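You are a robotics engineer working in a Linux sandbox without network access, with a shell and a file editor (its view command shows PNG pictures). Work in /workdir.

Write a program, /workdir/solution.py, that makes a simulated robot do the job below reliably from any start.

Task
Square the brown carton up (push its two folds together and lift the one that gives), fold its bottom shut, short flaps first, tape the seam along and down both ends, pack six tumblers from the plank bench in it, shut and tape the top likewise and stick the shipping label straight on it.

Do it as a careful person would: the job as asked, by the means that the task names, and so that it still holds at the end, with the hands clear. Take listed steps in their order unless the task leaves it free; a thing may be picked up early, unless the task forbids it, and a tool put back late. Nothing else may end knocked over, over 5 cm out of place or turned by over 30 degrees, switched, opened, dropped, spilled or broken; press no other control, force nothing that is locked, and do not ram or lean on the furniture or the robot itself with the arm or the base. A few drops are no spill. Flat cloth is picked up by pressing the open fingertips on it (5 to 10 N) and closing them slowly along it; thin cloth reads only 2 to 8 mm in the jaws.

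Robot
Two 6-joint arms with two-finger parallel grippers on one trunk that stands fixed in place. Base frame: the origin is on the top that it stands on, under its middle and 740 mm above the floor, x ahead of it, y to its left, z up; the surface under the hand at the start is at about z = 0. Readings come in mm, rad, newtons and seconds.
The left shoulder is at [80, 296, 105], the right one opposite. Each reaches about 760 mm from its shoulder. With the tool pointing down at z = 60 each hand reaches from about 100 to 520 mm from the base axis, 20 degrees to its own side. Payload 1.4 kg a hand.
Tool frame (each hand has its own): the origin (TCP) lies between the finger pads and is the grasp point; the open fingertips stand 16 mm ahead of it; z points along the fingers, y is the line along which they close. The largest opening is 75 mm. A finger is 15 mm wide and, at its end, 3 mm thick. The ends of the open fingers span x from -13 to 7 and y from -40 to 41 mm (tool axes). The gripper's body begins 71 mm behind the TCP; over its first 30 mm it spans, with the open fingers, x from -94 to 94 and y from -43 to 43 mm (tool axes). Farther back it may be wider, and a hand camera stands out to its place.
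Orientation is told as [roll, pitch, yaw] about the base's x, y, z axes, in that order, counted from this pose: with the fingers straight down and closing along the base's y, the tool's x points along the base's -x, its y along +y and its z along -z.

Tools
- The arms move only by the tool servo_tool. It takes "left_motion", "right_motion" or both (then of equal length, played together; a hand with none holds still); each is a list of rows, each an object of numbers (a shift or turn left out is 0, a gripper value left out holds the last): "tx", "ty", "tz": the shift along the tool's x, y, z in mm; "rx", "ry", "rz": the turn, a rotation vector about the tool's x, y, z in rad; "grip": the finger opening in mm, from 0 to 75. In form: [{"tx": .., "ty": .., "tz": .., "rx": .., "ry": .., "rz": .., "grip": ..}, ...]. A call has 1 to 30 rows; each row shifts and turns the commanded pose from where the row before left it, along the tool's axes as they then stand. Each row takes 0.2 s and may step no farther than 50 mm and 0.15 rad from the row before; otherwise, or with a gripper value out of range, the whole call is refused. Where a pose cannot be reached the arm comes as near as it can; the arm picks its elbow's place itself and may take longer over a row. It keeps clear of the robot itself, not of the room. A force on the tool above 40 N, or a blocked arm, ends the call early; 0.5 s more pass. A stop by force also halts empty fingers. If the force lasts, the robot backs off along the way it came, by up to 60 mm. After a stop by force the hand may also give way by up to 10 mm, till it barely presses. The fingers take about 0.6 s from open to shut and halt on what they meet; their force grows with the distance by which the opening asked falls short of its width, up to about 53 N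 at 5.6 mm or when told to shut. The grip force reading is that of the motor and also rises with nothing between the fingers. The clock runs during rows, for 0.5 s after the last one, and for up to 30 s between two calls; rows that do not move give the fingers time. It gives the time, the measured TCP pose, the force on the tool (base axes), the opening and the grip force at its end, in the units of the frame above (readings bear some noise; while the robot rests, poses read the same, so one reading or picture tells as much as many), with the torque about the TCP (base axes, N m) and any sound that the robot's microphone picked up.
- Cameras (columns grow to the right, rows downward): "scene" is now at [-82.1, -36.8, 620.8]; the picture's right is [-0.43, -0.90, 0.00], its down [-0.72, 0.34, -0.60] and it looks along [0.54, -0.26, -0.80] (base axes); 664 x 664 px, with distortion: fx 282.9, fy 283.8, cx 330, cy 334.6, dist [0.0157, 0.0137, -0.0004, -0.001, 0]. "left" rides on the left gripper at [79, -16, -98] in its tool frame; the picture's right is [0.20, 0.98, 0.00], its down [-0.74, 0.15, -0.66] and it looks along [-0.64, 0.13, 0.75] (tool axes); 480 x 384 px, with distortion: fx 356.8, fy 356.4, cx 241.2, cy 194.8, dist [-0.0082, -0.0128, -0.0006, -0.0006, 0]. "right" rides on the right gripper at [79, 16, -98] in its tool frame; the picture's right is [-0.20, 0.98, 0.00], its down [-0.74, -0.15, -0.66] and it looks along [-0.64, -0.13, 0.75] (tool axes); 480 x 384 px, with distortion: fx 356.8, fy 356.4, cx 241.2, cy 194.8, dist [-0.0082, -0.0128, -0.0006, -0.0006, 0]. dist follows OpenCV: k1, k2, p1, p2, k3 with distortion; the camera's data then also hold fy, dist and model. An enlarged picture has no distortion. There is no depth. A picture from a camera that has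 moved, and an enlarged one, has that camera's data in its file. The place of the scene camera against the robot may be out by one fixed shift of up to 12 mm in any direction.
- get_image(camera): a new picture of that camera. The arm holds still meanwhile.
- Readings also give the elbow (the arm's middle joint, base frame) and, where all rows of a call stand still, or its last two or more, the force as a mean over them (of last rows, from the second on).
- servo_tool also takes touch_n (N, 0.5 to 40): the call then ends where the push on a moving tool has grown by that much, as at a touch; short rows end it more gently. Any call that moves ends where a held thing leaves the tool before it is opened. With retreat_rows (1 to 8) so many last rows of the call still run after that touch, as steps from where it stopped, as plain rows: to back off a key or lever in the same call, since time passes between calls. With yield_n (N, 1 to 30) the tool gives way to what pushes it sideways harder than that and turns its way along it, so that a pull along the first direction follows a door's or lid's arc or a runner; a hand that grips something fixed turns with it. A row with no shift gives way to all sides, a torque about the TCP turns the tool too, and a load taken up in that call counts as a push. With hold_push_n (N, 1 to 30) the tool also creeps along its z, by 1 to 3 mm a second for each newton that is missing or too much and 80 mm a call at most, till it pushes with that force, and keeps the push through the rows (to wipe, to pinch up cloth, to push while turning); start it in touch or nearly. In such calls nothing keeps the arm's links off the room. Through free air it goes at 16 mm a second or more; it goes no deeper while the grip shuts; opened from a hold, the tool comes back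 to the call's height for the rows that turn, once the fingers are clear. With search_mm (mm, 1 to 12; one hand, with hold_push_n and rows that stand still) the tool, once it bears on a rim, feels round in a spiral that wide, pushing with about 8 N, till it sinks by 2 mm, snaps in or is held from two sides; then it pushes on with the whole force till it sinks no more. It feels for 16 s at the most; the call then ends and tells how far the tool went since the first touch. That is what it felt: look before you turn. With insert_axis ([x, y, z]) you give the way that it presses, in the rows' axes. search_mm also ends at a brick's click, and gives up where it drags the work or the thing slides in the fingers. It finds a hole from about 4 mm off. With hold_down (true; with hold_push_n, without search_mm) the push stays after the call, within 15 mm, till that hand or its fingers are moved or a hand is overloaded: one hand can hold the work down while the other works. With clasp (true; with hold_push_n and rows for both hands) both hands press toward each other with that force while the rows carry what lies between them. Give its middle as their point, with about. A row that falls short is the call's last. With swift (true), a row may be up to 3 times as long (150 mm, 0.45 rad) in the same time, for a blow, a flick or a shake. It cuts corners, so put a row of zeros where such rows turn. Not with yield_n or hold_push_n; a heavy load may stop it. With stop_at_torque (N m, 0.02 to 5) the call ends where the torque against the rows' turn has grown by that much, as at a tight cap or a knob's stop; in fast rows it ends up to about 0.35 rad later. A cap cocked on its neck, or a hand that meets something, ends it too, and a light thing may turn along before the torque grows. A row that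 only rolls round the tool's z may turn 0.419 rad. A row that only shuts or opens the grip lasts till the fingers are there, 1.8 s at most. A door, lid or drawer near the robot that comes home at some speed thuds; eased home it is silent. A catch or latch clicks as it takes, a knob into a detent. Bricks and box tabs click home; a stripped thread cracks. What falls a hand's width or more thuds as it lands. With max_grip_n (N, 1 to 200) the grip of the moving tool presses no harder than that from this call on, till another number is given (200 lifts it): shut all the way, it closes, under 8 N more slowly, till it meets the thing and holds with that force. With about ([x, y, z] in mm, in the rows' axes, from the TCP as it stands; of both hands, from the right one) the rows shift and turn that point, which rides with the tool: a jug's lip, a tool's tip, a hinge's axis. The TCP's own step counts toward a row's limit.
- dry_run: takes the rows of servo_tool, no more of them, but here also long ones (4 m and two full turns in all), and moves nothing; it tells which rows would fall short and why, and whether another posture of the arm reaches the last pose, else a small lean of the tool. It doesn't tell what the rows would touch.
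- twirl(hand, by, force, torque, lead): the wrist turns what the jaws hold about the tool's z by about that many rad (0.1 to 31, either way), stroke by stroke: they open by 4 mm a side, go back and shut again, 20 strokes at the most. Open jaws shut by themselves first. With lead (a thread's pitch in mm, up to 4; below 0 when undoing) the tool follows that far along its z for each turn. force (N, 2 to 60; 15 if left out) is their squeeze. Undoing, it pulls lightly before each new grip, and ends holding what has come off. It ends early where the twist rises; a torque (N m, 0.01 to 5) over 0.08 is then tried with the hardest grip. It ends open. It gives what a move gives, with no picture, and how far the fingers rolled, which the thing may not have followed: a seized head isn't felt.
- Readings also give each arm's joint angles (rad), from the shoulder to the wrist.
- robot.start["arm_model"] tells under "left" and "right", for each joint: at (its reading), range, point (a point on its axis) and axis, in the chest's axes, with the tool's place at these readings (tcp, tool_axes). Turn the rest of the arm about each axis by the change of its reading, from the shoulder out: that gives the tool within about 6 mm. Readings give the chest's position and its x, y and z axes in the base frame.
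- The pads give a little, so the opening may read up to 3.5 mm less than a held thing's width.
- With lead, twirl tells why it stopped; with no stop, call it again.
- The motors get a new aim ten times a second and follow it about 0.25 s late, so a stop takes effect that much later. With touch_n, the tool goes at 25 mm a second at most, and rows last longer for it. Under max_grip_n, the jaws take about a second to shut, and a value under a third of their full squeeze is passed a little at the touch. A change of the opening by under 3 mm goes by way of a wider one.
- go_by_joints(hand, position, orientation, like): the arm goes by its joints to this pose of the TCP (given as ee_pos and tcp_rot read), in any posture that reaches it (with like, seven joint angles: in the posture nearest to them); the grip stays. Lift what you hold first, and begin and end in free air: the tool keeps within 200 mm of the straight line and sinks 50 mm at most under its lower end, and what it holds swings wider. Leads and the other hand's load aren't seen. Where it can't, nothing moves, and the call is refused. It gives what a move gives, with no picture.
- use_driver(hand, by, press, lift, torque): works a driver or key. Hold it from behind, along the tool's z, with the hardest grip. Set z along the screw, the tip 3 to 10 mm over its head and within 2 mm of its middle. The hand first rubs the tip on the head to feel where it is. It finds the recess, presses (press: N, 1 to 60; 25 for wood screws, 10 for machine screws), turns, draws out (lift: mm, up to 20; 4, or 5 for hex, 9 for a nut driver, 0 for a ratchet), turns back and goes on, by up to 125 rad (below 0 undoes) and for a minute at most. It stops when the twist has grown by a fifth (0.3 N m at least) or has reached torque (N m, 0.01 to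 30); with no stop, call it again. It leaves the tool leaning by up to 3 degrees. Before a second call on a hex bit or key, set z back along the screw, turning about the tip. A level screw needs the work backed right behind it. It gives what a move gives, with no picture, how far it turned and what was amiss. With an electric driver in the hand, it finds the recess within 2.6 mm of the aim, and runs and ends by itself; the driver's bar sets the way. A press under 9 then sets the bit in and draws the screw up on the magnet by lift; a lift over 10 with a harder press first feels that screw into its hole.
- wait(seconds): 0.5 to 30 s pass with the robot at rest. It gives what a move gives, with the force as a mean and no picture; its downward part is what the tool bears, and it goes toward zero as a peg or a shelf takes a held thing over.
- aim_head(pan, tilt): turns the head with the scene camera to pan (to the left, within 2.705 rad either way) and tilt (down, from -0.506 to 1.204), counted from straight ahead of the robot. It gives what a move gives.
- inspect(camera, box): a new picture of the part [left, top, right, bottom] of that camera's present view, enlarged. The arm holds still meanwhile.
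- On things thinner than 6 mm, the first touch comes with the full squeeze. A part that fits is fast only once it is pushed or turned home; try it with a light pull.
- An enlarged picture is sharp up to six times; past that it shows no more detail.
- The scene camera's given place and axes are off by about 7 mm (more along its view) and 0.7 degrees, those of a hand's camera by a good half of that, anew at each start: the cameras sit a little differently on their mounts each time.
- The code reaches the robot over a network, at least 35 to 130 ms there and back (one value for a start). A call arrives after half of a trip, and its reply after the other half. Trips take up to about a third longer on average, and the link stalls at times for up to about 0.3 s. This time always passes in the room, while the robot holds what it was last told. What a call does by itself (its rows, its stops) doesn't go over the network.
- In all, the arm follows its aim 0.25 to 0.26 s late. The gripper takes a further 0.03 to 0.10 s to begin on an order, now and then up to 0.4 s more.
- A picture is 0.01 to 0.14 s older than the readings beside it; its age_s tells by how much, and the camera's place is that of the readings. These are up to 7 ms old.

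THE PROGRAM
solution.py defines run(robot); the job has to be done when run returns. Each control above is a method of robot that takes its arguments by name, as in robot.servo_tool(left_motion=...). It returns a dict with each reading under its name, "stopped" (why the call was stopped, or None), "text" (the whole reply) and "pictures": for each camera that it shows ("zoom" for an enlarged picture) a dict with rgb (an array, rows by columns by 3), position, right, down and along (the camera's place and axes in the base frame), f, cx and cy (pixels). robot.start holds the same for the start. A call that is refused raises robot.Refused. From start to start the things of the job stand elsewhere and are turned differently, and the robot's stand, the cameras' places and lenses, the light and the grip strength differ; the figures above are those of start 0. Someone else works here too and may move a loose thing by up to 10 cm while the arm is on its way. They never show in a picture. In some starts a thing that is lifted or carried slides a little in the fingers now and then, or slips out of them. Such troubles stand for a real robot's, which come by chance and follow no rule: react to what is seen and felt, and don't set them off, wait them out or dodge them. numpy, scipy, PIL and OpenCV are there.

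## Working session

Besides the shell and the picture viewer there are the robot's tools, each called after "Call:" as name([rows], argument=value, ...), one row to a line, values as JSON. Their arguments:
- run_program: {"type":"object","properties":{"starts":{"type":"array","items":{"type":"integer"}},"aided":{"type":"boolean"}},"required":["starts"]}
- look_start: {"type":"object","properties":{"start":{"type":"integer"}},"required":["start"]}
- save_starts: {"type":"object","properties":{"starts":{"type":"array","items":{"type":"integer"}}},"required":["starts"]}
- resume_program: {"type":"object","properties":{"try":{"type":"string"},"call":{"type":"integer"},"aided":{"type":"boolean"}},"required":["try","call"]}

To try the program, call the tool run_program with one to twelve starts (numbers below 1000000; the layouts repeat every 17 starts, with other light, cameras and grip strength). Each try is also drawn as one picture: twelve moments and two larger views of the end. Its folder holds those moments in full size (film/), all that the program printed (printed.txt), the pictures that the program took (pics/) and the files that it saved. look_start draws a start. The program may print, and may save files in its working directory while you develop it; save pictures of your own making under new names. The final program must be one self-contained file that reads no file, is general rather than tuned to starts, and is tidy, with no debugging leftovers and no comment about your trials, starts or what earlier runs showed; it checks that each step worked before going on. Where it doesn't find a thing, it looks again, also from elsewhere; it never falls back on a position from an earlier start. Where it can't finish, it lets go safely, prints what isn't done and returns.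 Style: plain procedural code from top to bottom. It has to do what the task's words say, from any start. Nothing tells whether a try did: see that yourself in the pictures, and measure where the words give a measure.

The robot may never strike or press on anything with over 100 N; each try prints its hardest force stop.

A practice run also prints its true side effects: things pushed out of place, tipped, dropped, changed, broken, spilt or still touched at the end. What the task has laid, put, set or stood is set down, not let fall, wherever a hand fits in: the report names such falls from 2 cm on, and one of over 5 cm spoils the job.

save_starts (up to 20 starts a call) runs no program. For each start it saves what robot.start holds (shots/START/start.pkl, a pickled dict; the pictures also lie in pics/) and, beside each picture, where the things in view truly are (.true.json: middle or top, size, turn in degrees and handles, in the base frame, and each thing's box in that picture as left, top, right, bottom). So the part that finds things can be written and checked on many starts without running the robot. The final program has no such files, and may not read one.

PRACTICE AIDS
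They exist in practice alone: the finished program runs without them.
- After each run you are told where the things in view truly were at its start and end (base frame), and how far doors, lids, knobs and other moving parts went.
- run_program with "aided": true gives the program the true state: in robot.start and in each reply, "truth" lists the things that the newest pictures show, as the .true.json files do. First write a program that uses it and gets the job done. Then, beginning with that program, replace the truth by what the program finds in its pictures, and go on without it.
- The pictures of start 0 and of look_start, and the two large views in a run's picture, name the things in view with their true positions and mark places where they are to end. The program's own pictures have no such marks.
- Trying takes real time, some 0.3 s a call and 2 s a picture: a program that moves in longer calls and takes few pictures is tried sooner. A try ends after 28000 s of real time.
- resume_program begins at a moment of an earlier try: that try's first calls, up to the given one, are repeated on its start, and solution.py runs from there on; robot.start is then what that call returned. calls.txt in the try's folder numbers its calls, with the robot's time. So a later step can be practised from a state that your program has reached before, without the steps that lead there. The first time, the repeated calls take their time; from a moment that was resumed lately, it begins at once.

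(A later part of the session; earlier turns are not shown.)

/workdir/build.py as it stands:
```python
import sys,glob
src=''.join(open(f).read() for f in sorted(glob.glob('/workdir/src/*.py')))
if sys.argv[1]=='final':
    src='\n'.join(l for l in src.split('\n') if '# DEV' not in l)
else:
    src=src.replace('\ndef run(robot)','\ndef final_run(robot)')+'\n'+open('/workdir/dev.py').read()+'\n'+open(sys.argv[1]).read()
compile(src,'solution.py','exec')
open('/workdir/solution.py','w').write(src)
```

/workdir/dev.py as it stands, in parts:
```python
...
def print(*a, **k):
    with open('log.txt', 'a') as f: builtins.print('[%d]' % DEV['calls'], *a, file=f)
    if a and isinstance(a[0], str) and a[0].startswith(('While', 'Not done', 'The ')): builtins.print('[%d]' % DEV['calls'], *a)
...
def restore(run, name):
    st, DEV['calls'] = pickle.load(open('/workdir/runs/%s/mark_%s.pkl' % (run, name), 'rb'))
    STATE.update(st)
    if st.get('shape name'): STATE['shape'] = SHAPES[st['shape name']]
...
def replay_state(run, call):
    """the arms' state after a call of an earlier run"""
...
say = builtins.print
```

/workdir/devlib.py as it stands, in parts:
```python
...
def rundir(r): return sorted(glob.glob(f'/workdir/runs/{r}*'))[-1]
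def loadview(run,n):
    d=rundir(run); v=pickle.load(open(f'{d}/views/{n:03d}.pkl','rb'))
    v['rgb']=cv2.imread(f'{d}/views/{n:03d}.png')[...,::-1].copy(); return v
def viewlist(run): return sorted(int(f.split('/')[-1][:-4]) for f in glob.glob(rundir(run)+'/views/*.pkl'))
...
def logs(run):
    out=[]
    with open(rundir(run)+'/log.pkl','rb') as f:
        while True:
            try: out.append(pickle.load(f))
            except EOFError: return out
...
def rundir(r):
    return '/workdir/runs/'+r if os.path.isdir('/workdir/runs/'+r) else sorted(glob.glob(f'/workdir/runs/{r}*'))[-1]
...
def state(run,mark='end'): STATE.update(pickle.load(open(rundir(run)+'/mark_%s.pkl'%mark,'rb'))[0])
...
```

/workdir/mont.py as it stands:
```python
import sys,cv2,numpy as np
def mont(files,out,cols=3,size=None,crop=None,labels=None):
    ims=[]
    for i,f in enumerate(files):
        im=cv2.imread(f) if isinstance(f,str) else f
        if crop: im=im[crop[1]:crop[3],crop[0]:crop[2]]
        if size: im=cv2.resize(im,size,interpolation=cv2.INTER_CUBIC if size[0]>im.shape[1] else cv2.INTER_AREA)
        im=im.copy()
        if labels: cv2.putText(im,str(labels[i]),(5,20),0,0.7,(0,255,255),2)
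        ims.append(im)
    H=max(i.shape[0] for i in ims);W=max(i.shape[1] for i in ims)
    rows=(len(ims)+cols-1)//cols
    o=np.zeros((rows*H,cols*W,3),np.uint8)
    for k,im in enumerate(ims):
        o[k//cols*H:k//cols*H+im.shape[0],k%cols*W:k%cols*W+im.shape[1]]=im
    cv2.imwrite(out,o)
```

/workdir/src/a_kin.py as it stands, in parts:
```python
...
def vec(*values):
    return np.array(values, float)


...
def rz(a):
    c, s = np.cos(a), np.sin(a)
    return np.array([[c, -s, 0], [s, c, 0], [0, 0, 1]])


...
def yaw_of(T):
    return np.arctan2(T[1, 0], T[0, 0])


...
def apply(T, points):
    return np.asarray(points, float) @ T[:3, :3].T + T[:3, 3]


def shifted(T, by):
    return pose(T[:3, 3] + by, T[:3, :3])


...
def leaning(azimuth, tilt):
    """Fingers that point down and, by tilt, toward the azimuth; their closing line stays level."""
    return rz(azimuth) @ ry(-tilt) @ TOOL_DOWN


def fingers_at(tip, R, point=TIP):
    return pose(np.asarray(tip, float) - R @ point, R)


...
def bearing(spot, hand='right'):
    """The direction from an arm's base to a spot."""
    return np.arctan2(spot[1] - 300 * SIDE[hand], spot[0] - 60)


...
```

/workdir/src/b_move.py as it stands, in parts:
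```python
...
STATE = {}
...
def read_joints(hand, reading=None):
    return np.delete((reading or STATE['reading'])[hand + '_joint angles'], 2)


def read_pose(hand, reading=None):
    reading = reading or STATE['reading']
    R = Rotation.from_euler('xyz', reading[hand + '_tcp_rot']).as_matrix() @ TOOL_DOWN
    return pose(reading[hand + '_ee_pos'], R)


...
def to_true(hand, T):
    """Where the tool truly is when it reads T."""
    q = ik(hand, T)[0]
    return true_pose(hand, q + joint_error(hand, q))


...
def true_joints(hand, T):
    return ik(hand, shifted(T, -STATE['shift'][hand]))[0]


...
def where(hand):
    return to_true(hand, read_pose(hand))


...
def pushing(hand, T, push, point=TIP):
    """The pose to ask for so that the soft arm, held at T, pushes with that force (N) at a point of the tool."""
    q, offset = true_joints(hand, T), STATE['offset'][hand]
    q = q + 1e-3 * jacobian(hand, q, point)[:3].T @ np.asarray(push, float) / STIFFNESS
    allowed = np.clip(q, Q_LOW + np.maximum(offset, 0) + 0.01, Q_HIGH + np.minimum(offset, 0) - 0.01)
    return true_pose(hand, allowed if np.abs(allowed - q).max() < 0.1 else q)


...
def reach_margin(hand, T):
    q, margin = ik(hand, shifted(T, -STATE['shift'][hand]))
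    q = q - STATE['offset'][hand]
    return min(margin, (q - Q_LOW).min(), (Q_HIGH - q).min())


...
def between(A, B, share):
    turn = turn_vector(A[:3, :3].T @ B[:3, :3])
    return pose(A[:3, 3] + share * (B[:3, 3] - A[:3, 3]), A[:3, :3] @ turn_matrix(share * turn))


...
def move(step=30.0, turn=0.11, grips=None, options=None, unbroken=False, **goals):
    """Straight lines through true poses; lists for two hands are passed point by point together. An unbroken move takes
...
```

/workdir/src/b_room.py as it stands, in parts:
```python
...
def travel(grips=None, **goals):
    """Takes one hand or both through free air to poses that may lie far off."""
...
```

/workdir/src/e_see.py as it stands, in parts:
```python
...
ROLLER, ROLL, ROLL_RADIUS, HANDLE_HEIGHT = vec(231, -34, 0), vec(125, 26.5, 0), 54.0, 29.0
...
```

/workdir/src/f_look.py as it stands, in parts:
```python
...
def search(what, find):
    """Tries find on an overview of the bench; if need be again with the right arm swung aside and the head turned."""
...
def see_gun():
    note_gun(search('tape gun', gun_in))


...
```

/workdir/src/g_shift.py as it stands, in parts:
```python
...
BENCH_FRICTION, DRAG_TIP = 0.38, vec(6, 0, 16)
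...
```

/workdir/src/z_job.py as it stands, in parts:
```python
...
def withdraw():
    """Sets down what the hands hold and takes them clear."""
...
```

Call:
run_program(starts=[7,12,0,10], aided=true)

```text
start 7: the program ran to its end; ended at 423 s after 242 calls; force stops 0; side effects: none; picture: runs/088_start7/film.png
truly, at the start (base frame, mm): brown carton middle [365.0, -514.0, 2.0], turned -52.0 degrees; tumbler middle [494.0, -409.0, 29.0], turned -95.0 degrees; brown carton inside top [334.0, -538.0, 74.0], turned -52.0 degrees; tumbler middle [310.0, -160.0, 29.0], turned -45.0 degrees; tumbler middle [367.0, -217.0, 29.0], turned -45.0 degrees; tumbler middle [310.0, -274.0, 29.0], turned -45.0 degrees; tumbler middle [424.0, -274.0, 29.0], turned -45.0 degrees; tumbler middle [252.0, -217.0, 29.0], turned -45.0 degrees; shipping label middle [540.0, -337.0, 75.0], turned -45.0 degrees; brown carton left bottom flap middle [285.0, -538.0, 8.0], turned to 0.0 degrees (shut 90.0, open 0.0); brown carton front bottom flap middle [301.0, -564.0, 2.0], turned to 0.0 degrees (shut 90.0, open 0.0); brown carton back bottom flap middle [387.0, -674.0, 11.0], turned to 0.0 degrees (shut 90.0, open 0.0); brown carton left wall middle [346.0, -490.0, 8.0], turned to 2.0 degrees (shut 90.0, open 0.0); brown carton right bottom flap middle [409.0, -695.0, 4.0], turned to -0.0 degrees (shut 90.0, open 0.0); brown carton back wall middle [451.0, -624.0, 11.0], turned to 178.0 degrees (shut 90.0, open 0.0); brown carton left top flap middle [407.0, -442.0, 8.0], turned to 0.0 degrees (shut 90.0, open 0.0)
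truly, at the end (base frame, mm): brown carton middle [196.0, 53.0, 2.0], turned -89.0 degrees; tumbler middle [480.0, -202.0, 29.0], turned 33.0 degrees; brown carton inside top [157.0, 52.0, 74.0], turned -89.0 degrees; tumbler middle [421.0, -122.0, 29.0], turned -34.0 degrees; tumbler middle [400.0, -38.0, 29.0], turned 2.0 degrees; tumbler middle [378.0, 62.0, 29.0], turned 75.0 degrees; tumbler middle [421.0, 144.0, 29.0], turned 1.0 degrees; tumbler middle [458.0, 61.0, 29.0], turned -6.0 degrees; shipping label middle [540.0, -337.0, 75.0], turned -45.0 degrees; red tape gun middle [683.0, -750.0, 29.0], turned 43.0 degrees; label feeder middle [563.0, -314.0, 38.0], turned -45.0 degrees; carton leaflet middle [872.0, -358.0, 133.0], turned -45.0 degrees
truly, parts that move: brown carton left bottom flap turns from 90 (shut) to 0 (open) degrees: 0 at the start, 0 to 0 on the way, 0 at the end; brown carton front bottom flap turns from 90 (shut) to 0 (open) degrees: 0 at the start, 0 to 0.1 on the way, 0.1 at the end; brown carton back bottom flap turns from 90 (shut) to 0 (open) degrees: 0 at the start, 0 to 0 on the way, 0 at the end; brown carton left wall turns from 90 (shut) to 0 (open) degrees: 2 at the start, 2 to 2 on the way, 2 at the end; brown carton right bottom flap turns from 90 (shut) to 0 (open) degrees: -0 at the start, -0 to -0 on the way, -0 at the end; brown carton back wall turns from 90 (shut) to 0 (open) degrees: 178 at the start, 178 to 178 on the way, 178 at the end; brown carton left top flap turns from 90 (shut) to 0 (open) degrees: 0 at the start, 0 to 0 on the way, 0 at the end; brown carton front top flap turns from 90 (shut) to 0 (open) degrees: 0 at the start, 0 to 0.1 on the way, 0.1 at the end
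[85] While making room: a tumbler is not where it was
[136] While making room: a tumbler is not where it was
[201] While draw: a move ended early: stopped in row 15 (right hand): the arm was blocked (hand on something outside); the commanded pose is now the measured one
[214] While draw: a move ended early: stopped in row 15 (right hand): the arm was blocked (hand on something outside); the commanded pose is now the measured one
[227] While draw: a move ended early: stopped in row 15 (right hand): the arm was blocked (hand on something outside); the commanded pose is now the measured one
[240] While draw: a move ended early: stopped in row 15 (right hand): the arm was blocked (hand on something outside); the commanded pose is now the measured one
halted
calls 242 clock 422 real 583

start 12: the program ran to its end; ended at 553 s after 251 calls; force stops 0; side effects: none; picture: runs/088_start12/film.png
truly, at the start (base frame, mm): brown carton middle [316.0, -478.0, 2.0], turned -26.0 degrees; tumbler middle [398.0, -177.0, 29.0], turned -14.0 degrees; brown carton inside top [299.0, -513.0, 74.0], turned -26.0 degrees; tumbler middle [376.0, -321.0, 29.0], turned -38.0 degrees; tumbler middle [297.0, -277.0, 29.0], turned -58.0 degrees; tumbler middle [450.0, -280.0, 29.0], turned -43.0 degrees; tumbler middle [309.0, -126.0, 29.0], turned -40.0 degrees; tumbler middle [236.0, -200.0, 29.0], turned -49.0 degrees; shipping label middle [552.0, -396.0, 75.0], turned -18.0 degrees; brown carton left bottom flap middle [256.0, -535.0, 8.0], turned to 0.0 degrees (shut 90.0, open 0.0); brown carton front bottom flap middle [281.0, -551.0, 2.0], turned to 0.0 degrees (shut 90.0, open 0.0); brown carton left wall middle [289.0, -465.0, 8.0], turned to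 2.0 degrees (shut 90.0, open 0.0); brown carton back bottom flap middle [407.0, -611.0, 11.0], turned to 0.0 degrees (shut 90.0, open 0.0); brown carton left top flap middle [323.0, -395.0, 8.0], turned to 0.0 degrees (shut 90.0, open 0.0); brown carton back wall middle [443.0, -538.0, 11.0], turned to 178.0 degrees (shut 90.0, open 0.0); brown carton front top flap middle [351.0, -404.0, 2.0], turned to 0.0 degrees (shut 90.0, open 0.0)
truly, at the end (base frame, mm): brown carton middle [189.0, 43.0, 2.0], turned -88.0 degrees; tumbler middle [402.0, -79.0, 29.0], turned -2.0 degrees; brown carton inside top [150.0, 42.0, 74.0], turned -88.0 degrees; tumbler middle [398.0, 18.0, 29.0], turned 51.0 degrees; tumbler middle [444.0, 104.0, 29.0], turned 6.0 degrees; tumbler middle [360.0, 160.0, 29.0], turned -4.0 degrees; tumbler middle [452.0, -276.0, 29.0], turned -50.0 degrees; shipping label middle [552.0, -396.0, 75.0], turned -18.0 degrees; tumbler middle [405.0, -169.0, 29.0], turned -30.0 degrees; red tape gun middle [689.0, -748.0, 29.0], turned 23.0 degrees; label feeder middle [562.0, -365.0, 38.0], turned -18.0 degrees
truly, parts that move: brown carton left bottom flap turns from 90 (shut) to 0 (open) degrees: 0 at the start, 0 to 0 on the way, 0 at the end; brown carton front bottom flap turns from 90 (shut) to 0 (open) degrees: 0 at the start, 0 to 0.1 on the way, 0.1 at the end; brown carton left wall turns from 90 (shut) to 0 (open) degrees: 2 at the start, 2 to 2 on the way, 2 at the end; brown carton back bottom flap turns from 90 (shut) to 0 (open) degrees: 0 at the start, 0 to 0 on the way, 0 at the end; brown carton left top flap turns from 90 (shut) to 0 (open) degrees: 0 at the start, 0 to 0.3 on the way, 0.3 at the end; brown carton back wall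 turns from 90 (shut) to 0 (open) degrees: 178 at the start, 178 to 178 on the way, 178 at the end; brown carton front top flap turns from 90 (shut) to 0 (open) degrees: 0 at the start, 0 to 0.1 on the way, 0.1 at the end; brown carton back top flap turns from 90 (shut) to 0 (open) degrees: 0 at the start, 0 to 0 on the way, 0 at the end
[178] While draw: a move ended early: stopped in row 15 (right hand): the arm was blocked (hand on something outside); the commanded pose is now the measured one
[191] While draw: a move ended early: stopped in row 15 (right hand): the arm was blocked (hand on something outside); the commanded pose is now the measured one
[228] While draw: a move ended early: stopped in row 15 (right hand): the arm was blocked (hand on something outside); the commanded pose is now the measured one
[249] While draw: a move ended early: stopped in row 15 (right hand): the arm was blocked (hand on something outside); the commanded pose is now the measured one
halted
calls 251 clock 552 real 681

start 0: the program ran to its end; ended at 388 s after 195 calls; force stops 0; side effects: none; picture: runs/088_start0/film.png
truly, at the start (base frame, mm): tumbler middle [315.0, -142.0, 29.0], turned -34.0 degrees; brown carton inside top [215.0, -459.0, 74.0], turned -48.0 degrees; tumbler middle [351.0, -256.0, 29.0], turned -64.0 degrees; tumbler middle [171.0, -127.0, 29.0], turned -77.0 degrees; tumbler middle [250.0, -197.0, 29.0], turned -54.0 degrees; tumbler middle [475.0, -276.0, 29.0], turned -133.0 degrees; tumbler middle [272.0, -50.0, 29.0], turned -69.0 degrees; shipping label middle [414.0, -134.0, 75.0], turned -40.0 degrees; brown carton front top flap middle [306.0, -379.0, 2.0], turned to 0.0 degrees (shut 90.0, open 0.0); brown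 carton left top flap middle [283.0, -359.0, 8.0], turned to 0.0 degrees (shut 90.0, open 0.0); label feeder middle [436.0, -109.0, 38.0], turned -40.0 degrees; brown carton back top flap middle [399.0, -483.0, 11.0], turned to 0.0 degrees (shut 90.0, open 0.0); brown carton left wall middle [225.0, -410.0, 8.0], turned to 2.0 degrees (shut 90.0, open 0.0); brown carton back wall middle [338.0, -537.0, 11.0], turned to 178.0 degrees (shut 90.0, open 0.0); brown carton left bottom flap middle [167.0, -462.0, 8.0], turned to 0.0 degrees (shut 90.0, open 0.0); brown carton front bottom flap middle [184.0, -487.0, 2.0], turned to 0.0 degrees (shut 90.0, open 0.0)
truly, at the end (base frame, mm): brown carton middle [198.0, 58.0, 2.0], turned -89.0 degrees; tumbler middle [538.0, -358.0, 29.0], turned 21.0 degrees; brown carton inside top [158.0, 57.0, 74.0], turned -89.0 degrees; tumbler middle [394.0, 41.0, 29.0], turned 100.0 degrees; tumbler middle [381.0, 120.0, 29.0], turned 0.0 degrees; tumbler middle [456.0, 121.0, 29.0], turned -12.0 degrees; tumbler middle [477.0, 21.0, 29.0], turned -35.0 degrees; tumbler middle [475.0, -276.0, 29.0], turned -133.0 degrees; shipping label middle [414.0, -134.0, 75.0], turned -40.0 degrees; red tape gun middle [650.0, -653.0, 29.0], turned 42.0 degrees; carton leaflet middle [759.0, -267.0, 133.0], turned -25.0 degrees
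truly, parts that move: brown carton front top flap turns from 90 (shut) to 0 (open) degrees: 0 at the start, 0 to 0 on the way, 0 at the end; brown carton left top flap turns from 90 (shut) to 0 (open) degrees: 0 at the start, 0 to 0 on the way, 0 at the end; brown carton back top flap turns from 90 (shut) to 0 (open) degrees: 0 at the start, 0 to 0.4 on the way, 0.4 at the end; brown carton left wall turns from 90 (shut) to 0 (open) degrees: 2 at the start, 2 to 2 on the way, 2 at the end; brown carton back wall turns from 90 (shut) to 0 (open) degrees: 178 at the start, 178 to 178 on the way, 178 at the end; brown carton left bottom flap turns from 90 (shut) to 0 (open) degrees: 0 at the start, 0 to 0 on the way, 0 at the end; brown carton front bottom flap turns from 90 (shut) to 0 (open) degrees: 0 at the start, 0 to 0 on the way, 0 at the end; brown carton back bottom flap turns from 90 (shut) to 0 (open) degrees: 0 at the start, 0 to 0 on the way, 0 at the end
[154] While draw: a move ended early: stopped in row 15 (right hand): the arm was blocked (hand on something outside); the commanded pose is now the measured one
[167] While draw: a move ended early: stopped in row 15 (right hand): the arm was blocked (hand on something outside); the commanded pose is now the measured one
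[180] While draw: a move ended early: stopped in row 15 (right hand): the arm was blocked (hand on something outside); the commanded pose is now the measured one
[193] While draw: a move ended early: stopped in row 15 (right hand): the arm was blocked (hand on something outside); the commanded pose is now the measured one
halted
calls 195 clock 387 real 514

start 10: the program ran to its end; ended at 401 s after 217 calls; force stops 0; side effects: none; picture: runs/088_start10/film.png
truly, at the start (base frame, mm): tumbler middle [333.0, 63.0, 29.0], turned -112.0 degrees; brown carton inside top [109.0, -148.0, 74.0], turned -82.0 degrees; tumbler middle [193.0, 18.0, 29.0], turned -90.0 degrees; tumbler middle [302.0, -44.0, 29.0], turned -83.0 degrees; tumbler middle [275.0, 144.0, 29.0], turned -120.0 degrees; tumbler middle [163.0, 197.0, 29.0], turned -97.0 degrees; tumbler middle [152.0, 91.0, 29.0], turned -106.0 degrees; shipping label middle [297.0, -167.0, 75.0], turned -84.0 degrees; label feeder middle [330.0, -163.0, 38.0], turned -84.0 degrees; brown carton back top flap middle [248.0, -269.0, 11.0], turned to 0.0 degrees (shut 90.0, open 0.0); carton leaflet middle [616.0, -335.0, 133.0], turned -90.0 degrees; brown carton back wall middle [168.0, -280.0, 11.0], turned to 178.0 degrees (shut 90.0, open 0.0); brown carton front top flap middle [228.0, -130.0, 2.0], turned to 0.0 degrees (shut 90.0, open 0.0); red tape gun middle [219.0, -500.0, 29.0], turned -8.0 degrees; brown carton left top flap middle [220.0, -101.0, 8.0], turned to 0.0 degrees (shut 90.0, open 0.0); brown carton back bottom flap middle [87.0, -292.0, 11.0], turned to 0.0 degrees (shut 90.0, open 0.0)
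truly, at the end (base frame, mm): tumbler middle [417.0, 487.0, 29.0], turned -55.0 degrees; brown carton inside top [109.0, -148.0, 74.0], turned -82.0 degrees; tumbler middle [438.0, 184.0, 29.0], turned 53.0 degrees; tumbler middle [307.0, 79.0, 29.0], turned 166.0 degrees; tumbler middle [440.0, 400.0, 29.0], turned -19.0 degrees; tumbler middle [163.0, 197.0, 29.0], turned -97.0 degrees; tumbler middle [193.0, 18.0, 29.0], turned -90.0 degrees; shipping label middle [297.0, -167.0, 75.0], turned -84.0 degrees
truly, parts that move: brown carton back top flap turns from 90 (shut) to 0 (open) degrees: 0 at the start, 0 to 0 on the way, 0 at the end; brown carton back wall turns from 90 (shut) to 0 (open) degrees: 178 at the start, 178 to 178 on the way, 178 at the end; brown carton front top flap turns from 90 (shut) to 0 (open) degrees: 0 at the start, 0 to 0 on the way, 0 at the end; brown carton left top flap turns from 90 (shut) to 0 (open) degrees: 0 at the start, 0 to 0 on the way, 0 at the end; brown carton back bottom flap turns from 90 (shut) to 0 (open) degrees: 0 at the start, 0 to 0 on the way, 0 at the end; brown carton left wall turns from 90 (shut) to 0 (open) degrees: 2 at the start, 2 to 2 on the way, 2 at the end; brown carton left bottom flap turns from 90 (shut) to 0 (open) degrees: 0 at the start, 0 to 0 on the way, 0 at the end; brown carton front bottom flap turns from 90 (shut) to 0 (open) degrees: 0 at the start, 0 to 0 on the way, 0 at the end
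[168] While gather: a move ended early: stopped in row 5 (left hand): the held thing left the tool; the commanded pose is now the measured one
calls 217 clock 390 real 575
```

```bash
cd /workdir && for s in 7 12 0; do echo "## $s"; awk -F'[][]' '$2>=145' runs/088_start$s/log.txt | grep -E "gun|drag|slid|STOP|While|\['" | cut -c1-170 | head -24; done; echo; awk -F'[][]' '$2>=60' runs/088_start10/log.txt | grep -v "MARK" | cut -c1-230
```

```text
## 7
[179] drag 590 38 margin 18
[183]    drag -3.0 [ 6. -3. -6.]
[184]    drag -6.0 [ 9. -4. -6.]
[185]    drag -6.0 [ 9. -3. -6.]
[186]    drag -6.0 [ 8. -5. -6.]
[187]    drag -6.0 [ 6. -6. -5.]
[188]    drag -5.0 [ 2. -8. -5.]
[191] drag 19 5 margin 18
[195]    drag -4.0 [ 4.  5. -5.]
[198] gun goal [ 332.96 -586.5 ] 45.95488321645817
[198] drag gun edge_drag [-22.  20.  26.] [-125.  100.    0.] [ 510. -727.] 47.0
[201]    STOP ['stopped in row 15 (right hand): the arm was blocked (hand on something outside); the commanded pose is now the measured one']
[201] While draw: a move ended early: stopped in row 15 (right hand): the arm was blocked (hand on something outside); the commanded pose is now the measured one
[201]  ['draw_gun_near', 'drag_gun', 'drag', 'move', 'play']
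[211] gun goal [ 332.96 -586.5 ] 45.95488321645817
[211] drag gun edge_drag [-22.  20.  26.] [-125.  100.    0.] [ 510. -727.] 47.0
[214]    STOP ['stopped in row 15 (right hand): the arm was blocked (hand on something outside); the commanded pose is now the measured one']
[214] While draw: a move ended early: stopped in row 15 (right hand): the arm was blocked (hand on something outside); the commanded pose is now the measured one
[214]  ['draw_gun_near', 'drag_gun', 'drag', 'move', 'play']
[224] gun goal [ 332.96 -586.5 ] 45.95488321645817
[224] drag gun edge_drag [-22.  20.  26.] [-125.  100.    0.] [ 510. -727.] 47.0
[227]    STOP ['stopped in row 15 (right hand): the arm was blocked (hand on something outside); the commanded pose is now the measured one']
[227] While draw: a move ended early: stopped in row 15 (right hand): the arm was blocked (hand on something outside); the commanded pose is now the measured one
[227]  ['draw_gun_near', 'drag_gun', 'drag', 'move', 'play']
## 12
[148]    drag -4.0 [-4. -4. -5.]
[151] gun goal [ 347.34 -580.2 ] 33.01578025165379
[151] drag gun edge_drag [-29.   6.  26.] [-126.   98.    0.] [ 489. -690.] 32.0
[154]    drag -10.0 [ -1.   4. -25.]
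[155]    drag -10.0 [ -3.   0. -22.]
[159] gun [ 612.08 -787.53] 31.9 0.6 [ 679. -725.] []
[159] gun goal [ 342.08 -577.53] 31.949805123088666
[159] drag gun edge_drag [-29.   6.  26.] [-126.   98.    0.] [ 484. -688.] 31.0
[162]    drag -10.0 [ -2.   3. -24.]
[163]    drag -10.0 [ -3.   1. -22.]
[167] gun [ 611.04 -787.55] 30.9 0.62 [ 679. -726.] []
[167] gun goal [ 341.04 -577.55] 30.873588123031695
[167] drag gun edge_drag [-30.   5.  26.] [-126.   98.    0.] [ 483. -688.] 30.0
[170]    drag -10.0 [ -3.   4. -25.]
[171]    drag -10.0 [ -3.   2. -22.]
[175] gun [ 611.94 -788.84] 30.2 0.6 [ 681. -728.] []
[175] gun goal [ 341.94 -578.84] 30.16728054745411
[175] drag gun edge_drag [-30.   5.  26.] [-126.   98.    0.] [ 484. -690.] 29.0
[178]    STOP ['stopped in row 15 (right hand): the arm was blocked (hand on something outside); the commanded pose is now the measured one']
[178] While draw: a move ended early: stopped in row 15 (right hand): the arm was blocked (hand on something outside); the commanded pose is now the measured one
[178]  ['draw_gun_near', 'drag_gun', 'drag', 'move', 'play']
[188] gun goal [ 341.94 -578.84] 30.16728054745411
[188] drag gun edge_drag [-30.   5.  26.] [-126.   98.    0.] [ 484. -690.] 29.0
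[191]    STOP ['stopped in row 15 (right hand): the arm was blocked (hand on something outside); the commanded pose is now the measured one']
## 0
[146]    drag -10.0 [ -4.   5. -21.]
[147]    drag -10.0 [ -5.   1. -20.]
[151] gun [ 585.98 -711.31] 43.9 0.55 [ 638. -636.] []
[151] gun goal [ 345.98 -591.31] 43.88004688939569
[151] drag gun edge_drag [-29.   9.  26.] [-143.   72.    0.] [ 444. -640.] 44.0
[154]    STOP ['stopped in row 15 (right hand): the arm was blocked (hand on something outside); the commanded pose is now the measured one']
[154] While draw: a move ended early: stopped in row 15 (right hand): the arm was blocked (hand on something outside); the commanded pose is now the measured one
[154]  ['draw_gun_near', 'drag_gun', 'drag', 'move', 'play']
[164] gun goal [ 345.98 -591.31] 43.88004688939569
[164] drag gun edge_drag [-29.   9.  26.] [-143.   72.    0.] [ 444. -640.] 44.0
[167]    STOP ['stopped in row 15 (right hand): the arm was blocked (hand on something outside); the commanded pose is now the measured one']
[167] While draw: a move ended early: stopped in row 15 (right hand): the arm was blocked (hand on something outside); the commanded pose is now the measured one
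[167]  ['draw_gun_near', 'drag_gun', 'drag', 'move', 'play']
[177] gun goal [ 345.98 -591.31] 43.88004688939569
[177] drag gun edge_drag [-29.   9.  26.] [-143.   72.    0.] [ 444. -640.] 44.0
[180]    STOP ['stopped in row 15 (right hand): the arm was blocked (hand on something outside); the commanded pose is now the measured one']
[180] While draw: a move ended early: stopped in row 15 (right hand): the arm was blocked (hand on something outside); the commanded pose is now the measured one
[180]  ['draw_gun_near', 'drag_gun', 'drag', 'move', 'play']
[190] gun goal [ 345.98 -591.31] 43.88004688939569
[190] drag gun edge_drag [-29.   9.  26.] [-143.   72.    0.] [ 444. -640.] 44.0
[193]    STOP ['stopped in row 15 (right hand): the arm was blocked (hand on something outside); the commanded pose is now the measured one']
[193] While draw: a move ended early: stopped in row 15 (right hand): the arm was blocked (hand on something outside); the commanded pose is now the measured one
[193]  ['draw_gun_near', 'drag_gun', 'drag', 'move', 'play']

[63] tumblers [[151.0, 91.0], [273.0, 144.0], [331.0, 63.0], [301.0, -44.0], [192.0, 18.0], [162.0, 196.0]] []
[66] take left [151.  91.] [0.3 0.1]
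[74]    truth [([348.0, 450.0, 22.0], 87), ([193.0, 18.0, 29.0], 0), ([302.0, -44.0, 29.0], 0), ([275.0, 144.0, 29.0], 0), ([163.0, 197.0, 29.0], 0), ([333.0, 63.0, 29.0], 0)]
[76] fallen [280. 143.  21.] 35.0 1.07 1.27
[76] fallen [338.  63.  21.] 20.0 1.14 1.22
[76] fallen [168. 197.  21.] 55.0 1.16 1.2
[76] fallen [202.  13.  21.] 55.0 1.04 1.17
[77] fallen [174. 217.  21.] -30.0 0.92 1.23
[77] fallen [202.  13.  21.] 50.0 1.0 1.17
[78] fallen [308. -45.  21.] -5.0 0.98 1.15
[78] fallen [210.  15.  21.] 85.0 0.99 1.16
[80] fallen [348. 451.  21.] 160.0 1.11 0.67
[80] tumblers [[375.0, 441.0], [273.0, 144.0], [331.0, 63.0], [301.0, -44.0], [192.0, 18.0], [162.0, 196.0]] ['tumbler 0']
[80] stand up left True 10
[91] fallen [338.  63.  21.] 20.0 1.13 1.23
[91] fallen [280. 145.  21.] 30.0 1.06 1.26
[91] fallen [170. 197.  21.] 60.0 1.13 1.2
[91] fallen [202.  13.  21.] 55.0 1.03 1.18
[92] fallen [170. 201.  21.] -125.0 0.92 1.2
[92] fallen [204.  13.  21.] 60.0 0.96 1.17
[94] fallen [424. 497.  21.] 40.0 0.95 1.29
[94] fallen [418. 471.  21.] 160.0 0.75 1.24
[95] fallen [308. -45.  21.] -5.0 0.99 1.16
[95] fallen [210.  15.  21.] 85.0 1.0 1.19
[95] tumblers [[273.0, 144.0], [331.0, 63.0], [301.0, -44.0], [192.0, 18.0], [162.0, 196.0], [416.0, 486.0]] []
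[96]    truth [([418.0, 486.0, 29.0], 0), ([193.0, 18.0, 29.0], 0), ([302.0, -44.0, 29.0], 0), ([275.0, 144.0, 29.0], 0), ([163.0, 197.0, 29.0], 0), ([333.0, 63.0, 29.0], 0)]
[99] take left [273. 144.] [ 0.2 -0.1]
[107]    truth [([418.0, 486.0, 29.0], 0), ([354.0, 194.0, 22.0], 87), ([302.0, -44.0, 29.0], 0), ([193.0, 18.0, 29.0], 0), ([163.0, 197.0, 29.0], 0), ([333.0, 63.0, 29.0], 0)]
[109] fallen [352. 193.  21.] -145.0 1.28 0.84
[109] fallen [340.  63.  21.] 20.0 1.15 1.21
[109] fallen [168. 197.  21.] 55.0 1.17 1.21
[109] fallen [202.  13.  21.] 55.0 1.04 1.17
[109] fallen [308. 163.  21.] 30.0 0.83 0.73
[110] fallen [170. 201.  21.] -125.0 0.94 1.2
[110] fallen [202.  13.  21.] 50.0 1.0 1.17
[112] fallen [424. 497.  21.] 40.0 0.95 1.28
[112] fallen [416. 469.  21.] 150.0 0.72 1.23
[113] fallen [308. -45.  21.] -5.0 0.99 1.15
[113] fallen [210.  15.  21.] 85.0 1.0 1.19
[113] tumblers [[376.0, 210.0], [331.0, 63.0], [301.0, -44.0], [192.0, 18.0], [162.0, 196.0], [416.0, 486.0]] ['tumbler 0']
[113] stand up left True 10
[124] fallen [340.  63.  21.] 20.0 1.13 1.2
[124] fallen [168. 197.  21.] 55.0 1.16 1.21
[124] fallen [202.  13.  21.] 55.0 1.03 1.16
[125] fallen [448. 185.  21.] 30.0 1.23 1.28
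[125] fallen [492. 205.  21.] -160.0 0.91 0.45
[126] fallen [170. 197.  21.] 60.0 1.08 1.19
[126] fallen [202.  13.  21.] 50.0 1.0 1.18
[127] fallen [424. 497.  21.] 40.0 0.95 1.29
[127] fallen [418. 469.  21.] 160.0 0.74 1.23
[128] fallen [308. -45.  21.] -5.0 0.99 1.16
[128] fallen [210.  15.  21.] 85.0 0.99 1.19
[128] tumblers [[331.0, 63.0], [301.0, -44.0], [192.0, 18.0], [162.0, 196.0], [416.0, 486.0], [436.0, 185.0]] []
[129]    truth [([418.0, 486.0, 29.0], 0), ([438.0, 184.0, 29.0], 0), ([302.0, -44.0, 29.0], 0), ([193.0, 18.0, 29.0], 0), ([163.0, 197.0, 29.0], 0), ([333.0, 63.0, 29.0], 0)]
[132] take left [331.  63.] [0.2 1. ]
[140]    truth [([418.0, 486.0, 29.0], 0), ([438.0, 184.0, 29.0], 0), ([307.0, 79.0, 29.0], 0), ([193.0, 18.0, 29.0], 0), ([163.0, 197.0, 29.0], 0), ([302.0, -44.0, 29.0], 0)]
[142] fallen [310.  77.  21.] 25.0 1.1 1.24
[142] fallen [170. 197.  21.] 60.0 1.13 1.2
[142] fallen [202.  13.  21.] 55.0 1.03 1.17
[143] fallen [448. 185.  21.] 30.0 1.21 1.29
[143] fallen [492. 205.  21.] -160.0 0.91 0.45
[144] fallen [170. 197.  21.] 60.0 1.08 1.19
[144] fallen [204.  13.  21.] 70.0 1.02 1.18
[145] fallen [424. 497.  21.] 40.0 0.96 1.29
[145] fallen [400. 457.  21.] 60.0 0.75 1.1
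[146] fallen [308. -45.  21.] -5.0 1.0 1.16
[146] tumblers [[301.0, -44.0], [192.0, 18.0], [162.0, 196.0], [416.0, 486.0], [436.0, 185.0], [305.0, 78.0]] []
[147]    truth [([418.0, 486.0, 29.0], 0), ([438.0, 184.0, 29.0], 0), ([307.0, 79.0, 29.0], 0), ([193.0, 18.0, 29.0], 0), ([163.0, 197.0, 29.0], 0), ([302.0, -44.0, 29.0], 0)]
[150] take left [301. -44.] [0.6 2.4]
[156]    tight way left 20 [4, 59]
[158]    truth [([418.0, 486.0, 29.0], 0), ([438.0, 184.0, 29.0], 0), ([307.0, 79.0, 29.0], 0), ([457.0, 416.0, 22.0], 88), ([163.0, 197.0, 29.0], 0), ([193.0, 18.0, 29.0], 0)]
[160] fallen [312.  77.  21.] 25.0 1.12 1.22
[160] fallen [170. 197.  21.] 60.0 1.13 1.21
[160] fallen [202.  13.  21.] 55.0 1.03 1.17
[161] fallen [424. 497.  21.] 40.0 0.93 1.29
[162] fallen [448. 185.  21.] 30.0 1.22 1.29
[162] fallen [494. 201.  21.] -165.0 0.9 0.37
[163] fallen [170. 201.  21.] -125.0 0.93 1.21
[163] fallen [204.  13.  21.] 60.0 1.0 1.17
[164] fallen [454. 415.  21.] 45.0 1.29 0.87
[164] fallen [426. 495.  21.] 50.0 1.0 1.31
[164] fallen [492. 451.  21.] -140.0 0.95 0.46
[164] fallen [460. 531.  21.] -135.0 0.8 0.49
[164] tumblers [[434.0, 395.0], [192.0, 18.0], [162.0, 196.0], [305.0, 78.0], [416.0, 486.0], [436.0, 185.0]] ['tumbler 0']
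[164] stand up left False 9.399311418188557
[168]    STOP ['stopped in row 5 (left hand): the held thing left the tool; the commanded pose is now the measured one']
[168] While gather: a move ended early: stopped in row 5 (left hand): the held thing left the tool; the commanded pose is now the measured one
[168]  ['gather_tumblers', 'stand_up', 'grip_tumbler', 'move', 'play']
[170]        C=([148,-142,2.0],-82,0) I=([109,-148,74.0],-82,None)
[181] fallen [310.  77.  21.] 20.0 1.09 1.24
[181] fallen [170. 197.  21.] 60.0 1.14 1.21
[181] fallen [202.  13.  21.] 55.0 1.03 1.16
[182] fallen [424. 497.  21.] 40.0 0.93 1.29
[183] fallen [448. 185.  21.] 30.0 1.22 1.3
[183] fallen [492. 205.  21.] -160.0 0.91 0.45
[184] fallen [170. 201.  21.] -125.0 0.94 1.22
[184] fallen [204.  13.  21.] 60.0 1.01 1.17
[186] fallen [454. 415.  21.] 50.0 1.29 0.81
[186] fallen [426. 495.  21.] 50.0 1.01 1.3
[186] fallen [490. 453.  21.] -140.0 0.93 0.45
[186] fallen [458. 529.  21.] -140.0 0.79 0.48
[186] tumblers [[435.0, 393.0], [192.0, 18.0], [162.0, 196.0], [305.0, 78.0], [416.0, 486.0], [436.0, 185.0]] ['tumbler 0']
[186] stand up left False 10
[197] fallen [312.  77.  21.] 25.0 1.12 1.21
[197] fallen [170. 197.  21.] 60.0 1.12 1.21
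[197] fallen [202.  13.  21.] 55.0 1.03 1.17
[198] fallen [426. 497.  21.] 45.0 0.96 1.28
[198] fallen [438. 383.  21.] -115.0 0.68 0.55
[199] fallen [448. 185.  21.] 30.0 1.22 1.3
[199] fallen [494. 201.  21.] -165.0 0.9 0.36
[200] fallen [170. 197.  21.] 60.0 1.08 1.19
[200] fallen [204.  13.  21.] 60.0 1.01 1.18
[201] fallen [438. 399.  21.] -95.0 1.25 0.51
[201] fallen [426. 497.  21.] 45.0 1.05 1.28
[201] fallen [458. 529.  21.] -140.0 0.81 0.53
[201] tumblers [[441.0, 428.0], [192.0, 18.0], [162.0, 196.0], [305.0, 78.0], [415.0, 487.0], [436.0, 185.0]] ['tumbler 0']
[201] stand up left True 10
[212] fallen [312.  77.  21.] 25.0 1.12 1.22
[212] fallen [168. 197.  21.] 55.0 1.17 1.22
[212] fallen [202.  13.  21.] 55.0 1.03 1.18
[213] fallen [426. 497.  21.] 45.0 0.95 1.28
[213] fallen [400. 459.  21.] 70.0 0.7 1.21
[213] fallen [422. 371.  21.] 70.0 0.65 0.95
[214] fallen [448. 185.  21.] 30.0 1.23 1.29
[214] fallen [492. 205.  21.] -160.0 0.91 0.45
[215] fallen [174. 217.  21.] -30.0 0.91 1.24
[215] fallen [204.  13.  21.] 70.0 1.03 1.17
[216] fallen [450. 409.  21.] 45.0 0.97 1.23
[216] fallen [426. 497.  21.] 45.0 1.02 1.28
[216] fallen [458. 529.  21.] -140.0 0.8 0.53
[216] fallen [488. 437.  21.] -145.0 0.8 0.41
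[216] tumblers [[192.0, 18.0], [162.0, 196.0], [415.0, 487.0], [305.0, 78.0], [438.0, 400.0], [436.0, 185.0]] []
[217]    truth [([417.0, 487.0, 29.0], 0), ([438.0, 184.0, 29.0], 0), ([307.0, 79.0, 29.0], 0), ([440.0, 400.0, 29.0], 0), ([163.0, 197.0, 29.0], 0), ([193.0, 18.0, 29.0], 0)]
```

```bash
cd /workdir && cat > t.py <<'E'
from devlib import *
for run,rng in (('088_start12',(152,157)),('088_start0',(143,148))):
    state(run)
    for n,cmd,r in logs(run):
        if rng[0]<=n<=rng[1]:
            T=to_true('right',read_pose('right',r)); 
            print(n,'upper',apply(T,(1.5,27,16)).round(),'lower',apply(T,(1.5,-27,16)).round(),'tilt',np.arccos(-T[2,2]).round(2),'cmd',apply(to_true('right',cmd['right']),(1.5,27,16)).round(),'F',np.round(r['right_force']),r['right_finger_gap'], read_joints('right',r).round(2))
E
python3 t.py; grep -n "" runs/088_start12/calls.txt | sed -n 150,158p | cut -c1-150; ls runs/088_start12/film; python3 -c "
from devlib import *
print(viewlist('088_start12')[-25:])"
```

```text
152 upper [ 653. -692.   74.] lower [ 628. -675.   29.] tilt 0.98 cmd [ 655. -694.   73.] F [ 1. -0.  2.] 54.4 [-0.68  0.93  1.11  0.07  1.5   1.52]
153 upper [ 672. -708.   37.] lower [ 645. -690.   -6.] tilt 0.92 cmd [ 661. -699.  -11.] F [-11.   9.   3.] 54.3 [-0.68  1.13  0.8   0.23  1.51  1.52]
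154 upper [ 615. -657.   30.] lower [ 589. -641.  -13.] tilt 0.95 cmd [ 572. -623.  -64.] F [ 9. -7.  4.] 53.2 [-0.68  0.8   1.5  -0.16  1.5   1.51]
155 upper [ 551. -612.   33.] lower [ 524. -596.  -11.] tilt 0.95 cmd [ 508. -574.  -52.] F [ 8. -5.  5.] 53.2 [-0.69  0.55  1.95 -0.35  1.5   1.51]
156 upper [ 550. -611.   79.] lower [ 523. -594.   36.] tilt 0.94 cmd [ 551. -612.   83.] F [ 0.  0. -2.] 54.3 [-0.69  0.44  1.88 -0.17  1.49  1.51]
157 upper [ 291. -237.  464.] lower [ 299. -290.  464.] tilt 1.39 cmd [ 291. -237.  463.] F [ 2. -3. -4.] 54.3 [ 0.15 -0.52  1.19  1.06  1.58  0.02]
144 upper [ 603. -603.   78.] lower [ 576. -589.   33.] tilt 0.98 cmd [ 604. -604.   73.] F [ 2. -1.  1.] 54.1 [-0.61  0.59  1.71 -0.17  1.5   1.45]
145 upper [ 620. -616.   42.] lower [ 591. -600.   -2.] tilt 0.92 cmd [ 610. -607.   -2.] F [-4.  3.  4.] 54.3 [-0.61  0.73  1.57 -0.11  1.51  1.45]
146 upper [ 554. -578.   34.] lower [ 526. -563.  -10.] tilt 0.95 cmd [ 510. -551.  -51.] F [ 9. -4.  4.] 53.3 [-0.63  0.51  2.01 -0.35  1.49  1.44]
147 upper [ 482. -546.   35.] lower [ 454. -530.   -9.] tilt 0.94 cmd [ 440. -514.  -41.] F [ 7. -4.  5.] 53.3 [-0.67  0.28  2.36 -0.46  1.47  1.42]
148 upper [ 479. -545.   82.] lower [ 451. -529.   39.] tilt 0.93 cmd [ 482. -546.   85.] F [ 1.  1. -2.] 54.1 [-0.68  0.13  2.29 -0.24  1.47  1.42]
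150:150 268.2 s servo_tool
151:151 268.3 s inspect
152:152 275.6 s servo_tool
153:153 278.6 s servo_tool
154:154 282.3 s servo_tool
155:155 284.9 s servo_tool
156:156 289.6 s servo_tool
157:157 293.9 s servo_tool
158:158 294.0 s get_image
00_0s.png
01_29s.png
02_71s.png
03_115s.png
04_162s.png
05_228s.png
06_312s.png
07_377s.png
08_456s.png
09_483s.png
10_512s.png
11_553s.png
[186, 187, 188, 192, 193, 198, 199, 200, 201, 208, 209, 216, 217, 224, 225, 229, 230, 235, 236, 237, 238, 245, 246, 250, 251]
```

```bash
cd /workdir && cat > t.py <<'E'
from devlib import *
import re
ims=[]
for run in ('083_start9','083_start3','082_start0'):
    L=open(rundir(run)+'/log.txt').read()
    n=int(re.search(r'\[(\d+)\] confirm gun',L).group(1)); ims.append(loadview(run,n)['rgb'])
    m=[int(x) for x in re.findall(r'\[(\d+)\] gun \[',L)]; ims.append(loadview(run,m[1])['rgb'])
ims=[cv2.resize(i,(600,int(600*i.shape[0]/i.shape[1]))) for i in ims]
H=max(i.shape[0] for i in ims); ims=[np.pad(i,((0,H-i.shape[0]),(0,0),(0,0))) for i in ims]
cv2.imwrite('v/a.png',np.vstack([np.hstack(ims[0::2]),np.hstack(ims[1::2])])[...,::-1])
E
python3 t.py
```

```text
(no output)
```

View /workdir/v/a.png

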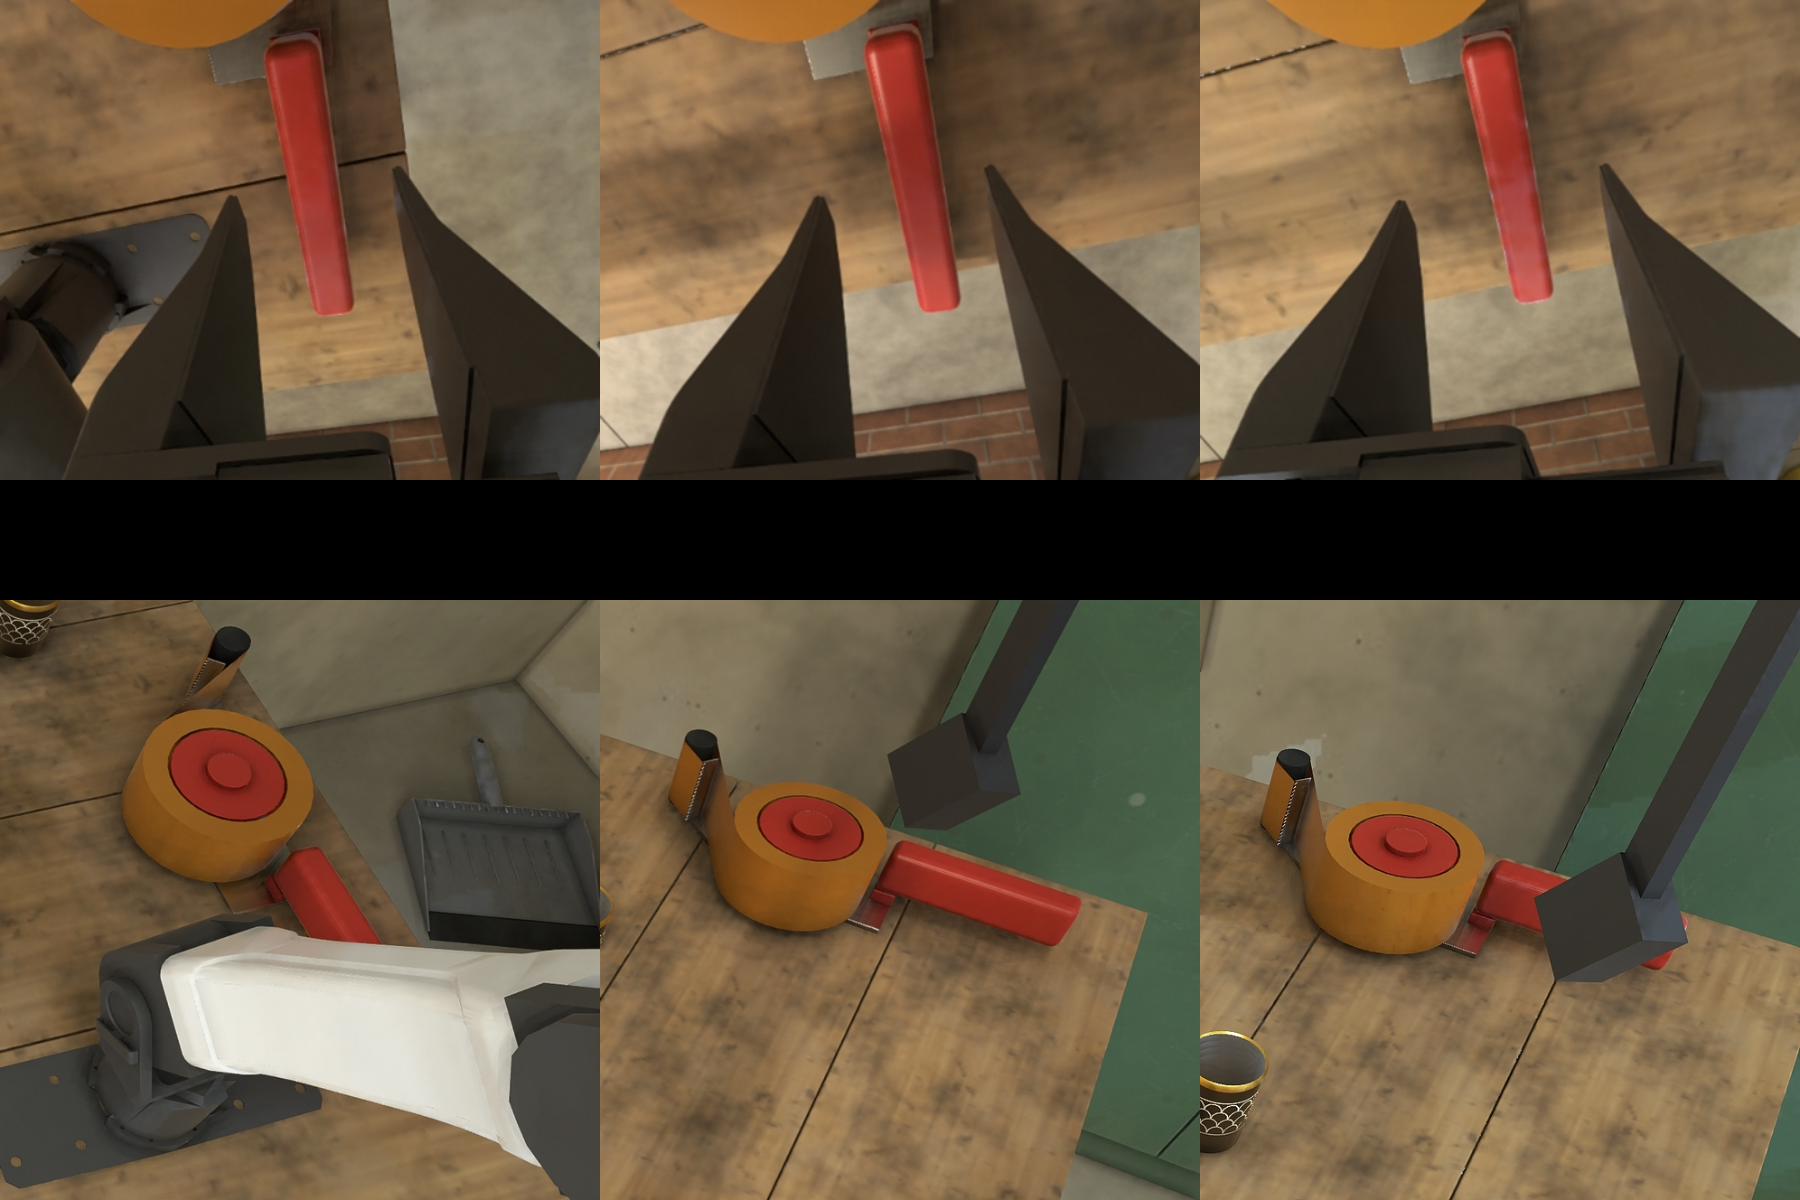

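```bash
cd /workdir && cp e.py e_gun.py && cat > e.py <<'E'
def trial(roll,tilt,opening,push,inside,far=45):
    gun=STATE['gun']; out=rz(bearing(apply(gun,ROLL)))
    spot=apply(gun,ROLL+26*Z)+out@vec(-inside,-15,0)
    point=vec(1.5,opening/2,16) if roll else DRAG_TIP
    at=lambda s: fingers_at(s,leaning(bearing(s),tilt)@rz(roll),point)
    A,B=at(spot),at(spot-far*out[:,0])
    if reach_margin('right',A)<0.03: say('unreachable',roll,tilt); return
    travel({'right':opening},right=shifted(A,out@(-20,0,25)))
    move(step=10,right=[shifted(A,8*Z),pushing('right',A,-3*Z,point)])
    z=apply(where('right'),point)[2]-spot[2]; A,B=shifted(A,z*Z),shifted(B,z*Z)
    pull=-0.38*(push+3.6)*out[:,0]
    try:
        move(step=35,right=[pushing('right',A,-push*Z,point),pushing('right',A,pull-push*Z,point),pushing('right',between(A,B,.3),pull-push*Z,point),pushing('right',between(A,B,.6),pull-push*Z,point),pushing('right',B,pull-push*Z,point),pushing('right',B,pull-push*Z,point),pushing('right',B,-3*Z,point)])
        z2=(apply(where('right'),point)-apply(B,point)).round()
        move(step=15,right=[shifted(B,10*Z),shifted(B,50*Z)])
    except Trouble as e: z2=str(e)[:80]; withdraw()
    see_gun()
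    say(roll,tilt,opening,push,'q3',true_joints('right',A)[2].round(2),'level',z.round(),z2,'moved',(out.T@(apply(STATE['gun'],ROLL)-apply(gun,ROLL))).round(),np.degrees(yaw_of(STATE['gun'])).round())
def experiment(robot):
    r=STATE['reading']; restore('088_start7','trouble3'); replay_state('088_start7',198); STATE['reading']=r
    see_gun()
    H=np.pi/2
    trial(H,0.98,54,16,28)
    trial(H,0.8,66,8,32)
    trial(H,0.8,66,15,32)
    trial(H,0.98,54,22,28)
    trial(0,1.0,0,16,30)
    trial(H,0.98,54,12,28)
    trial(H,0.8,66,10,30)
    trial(0,0.9,0,12,20)
E
python3 build.py e.py
```

```text
(no output)
```

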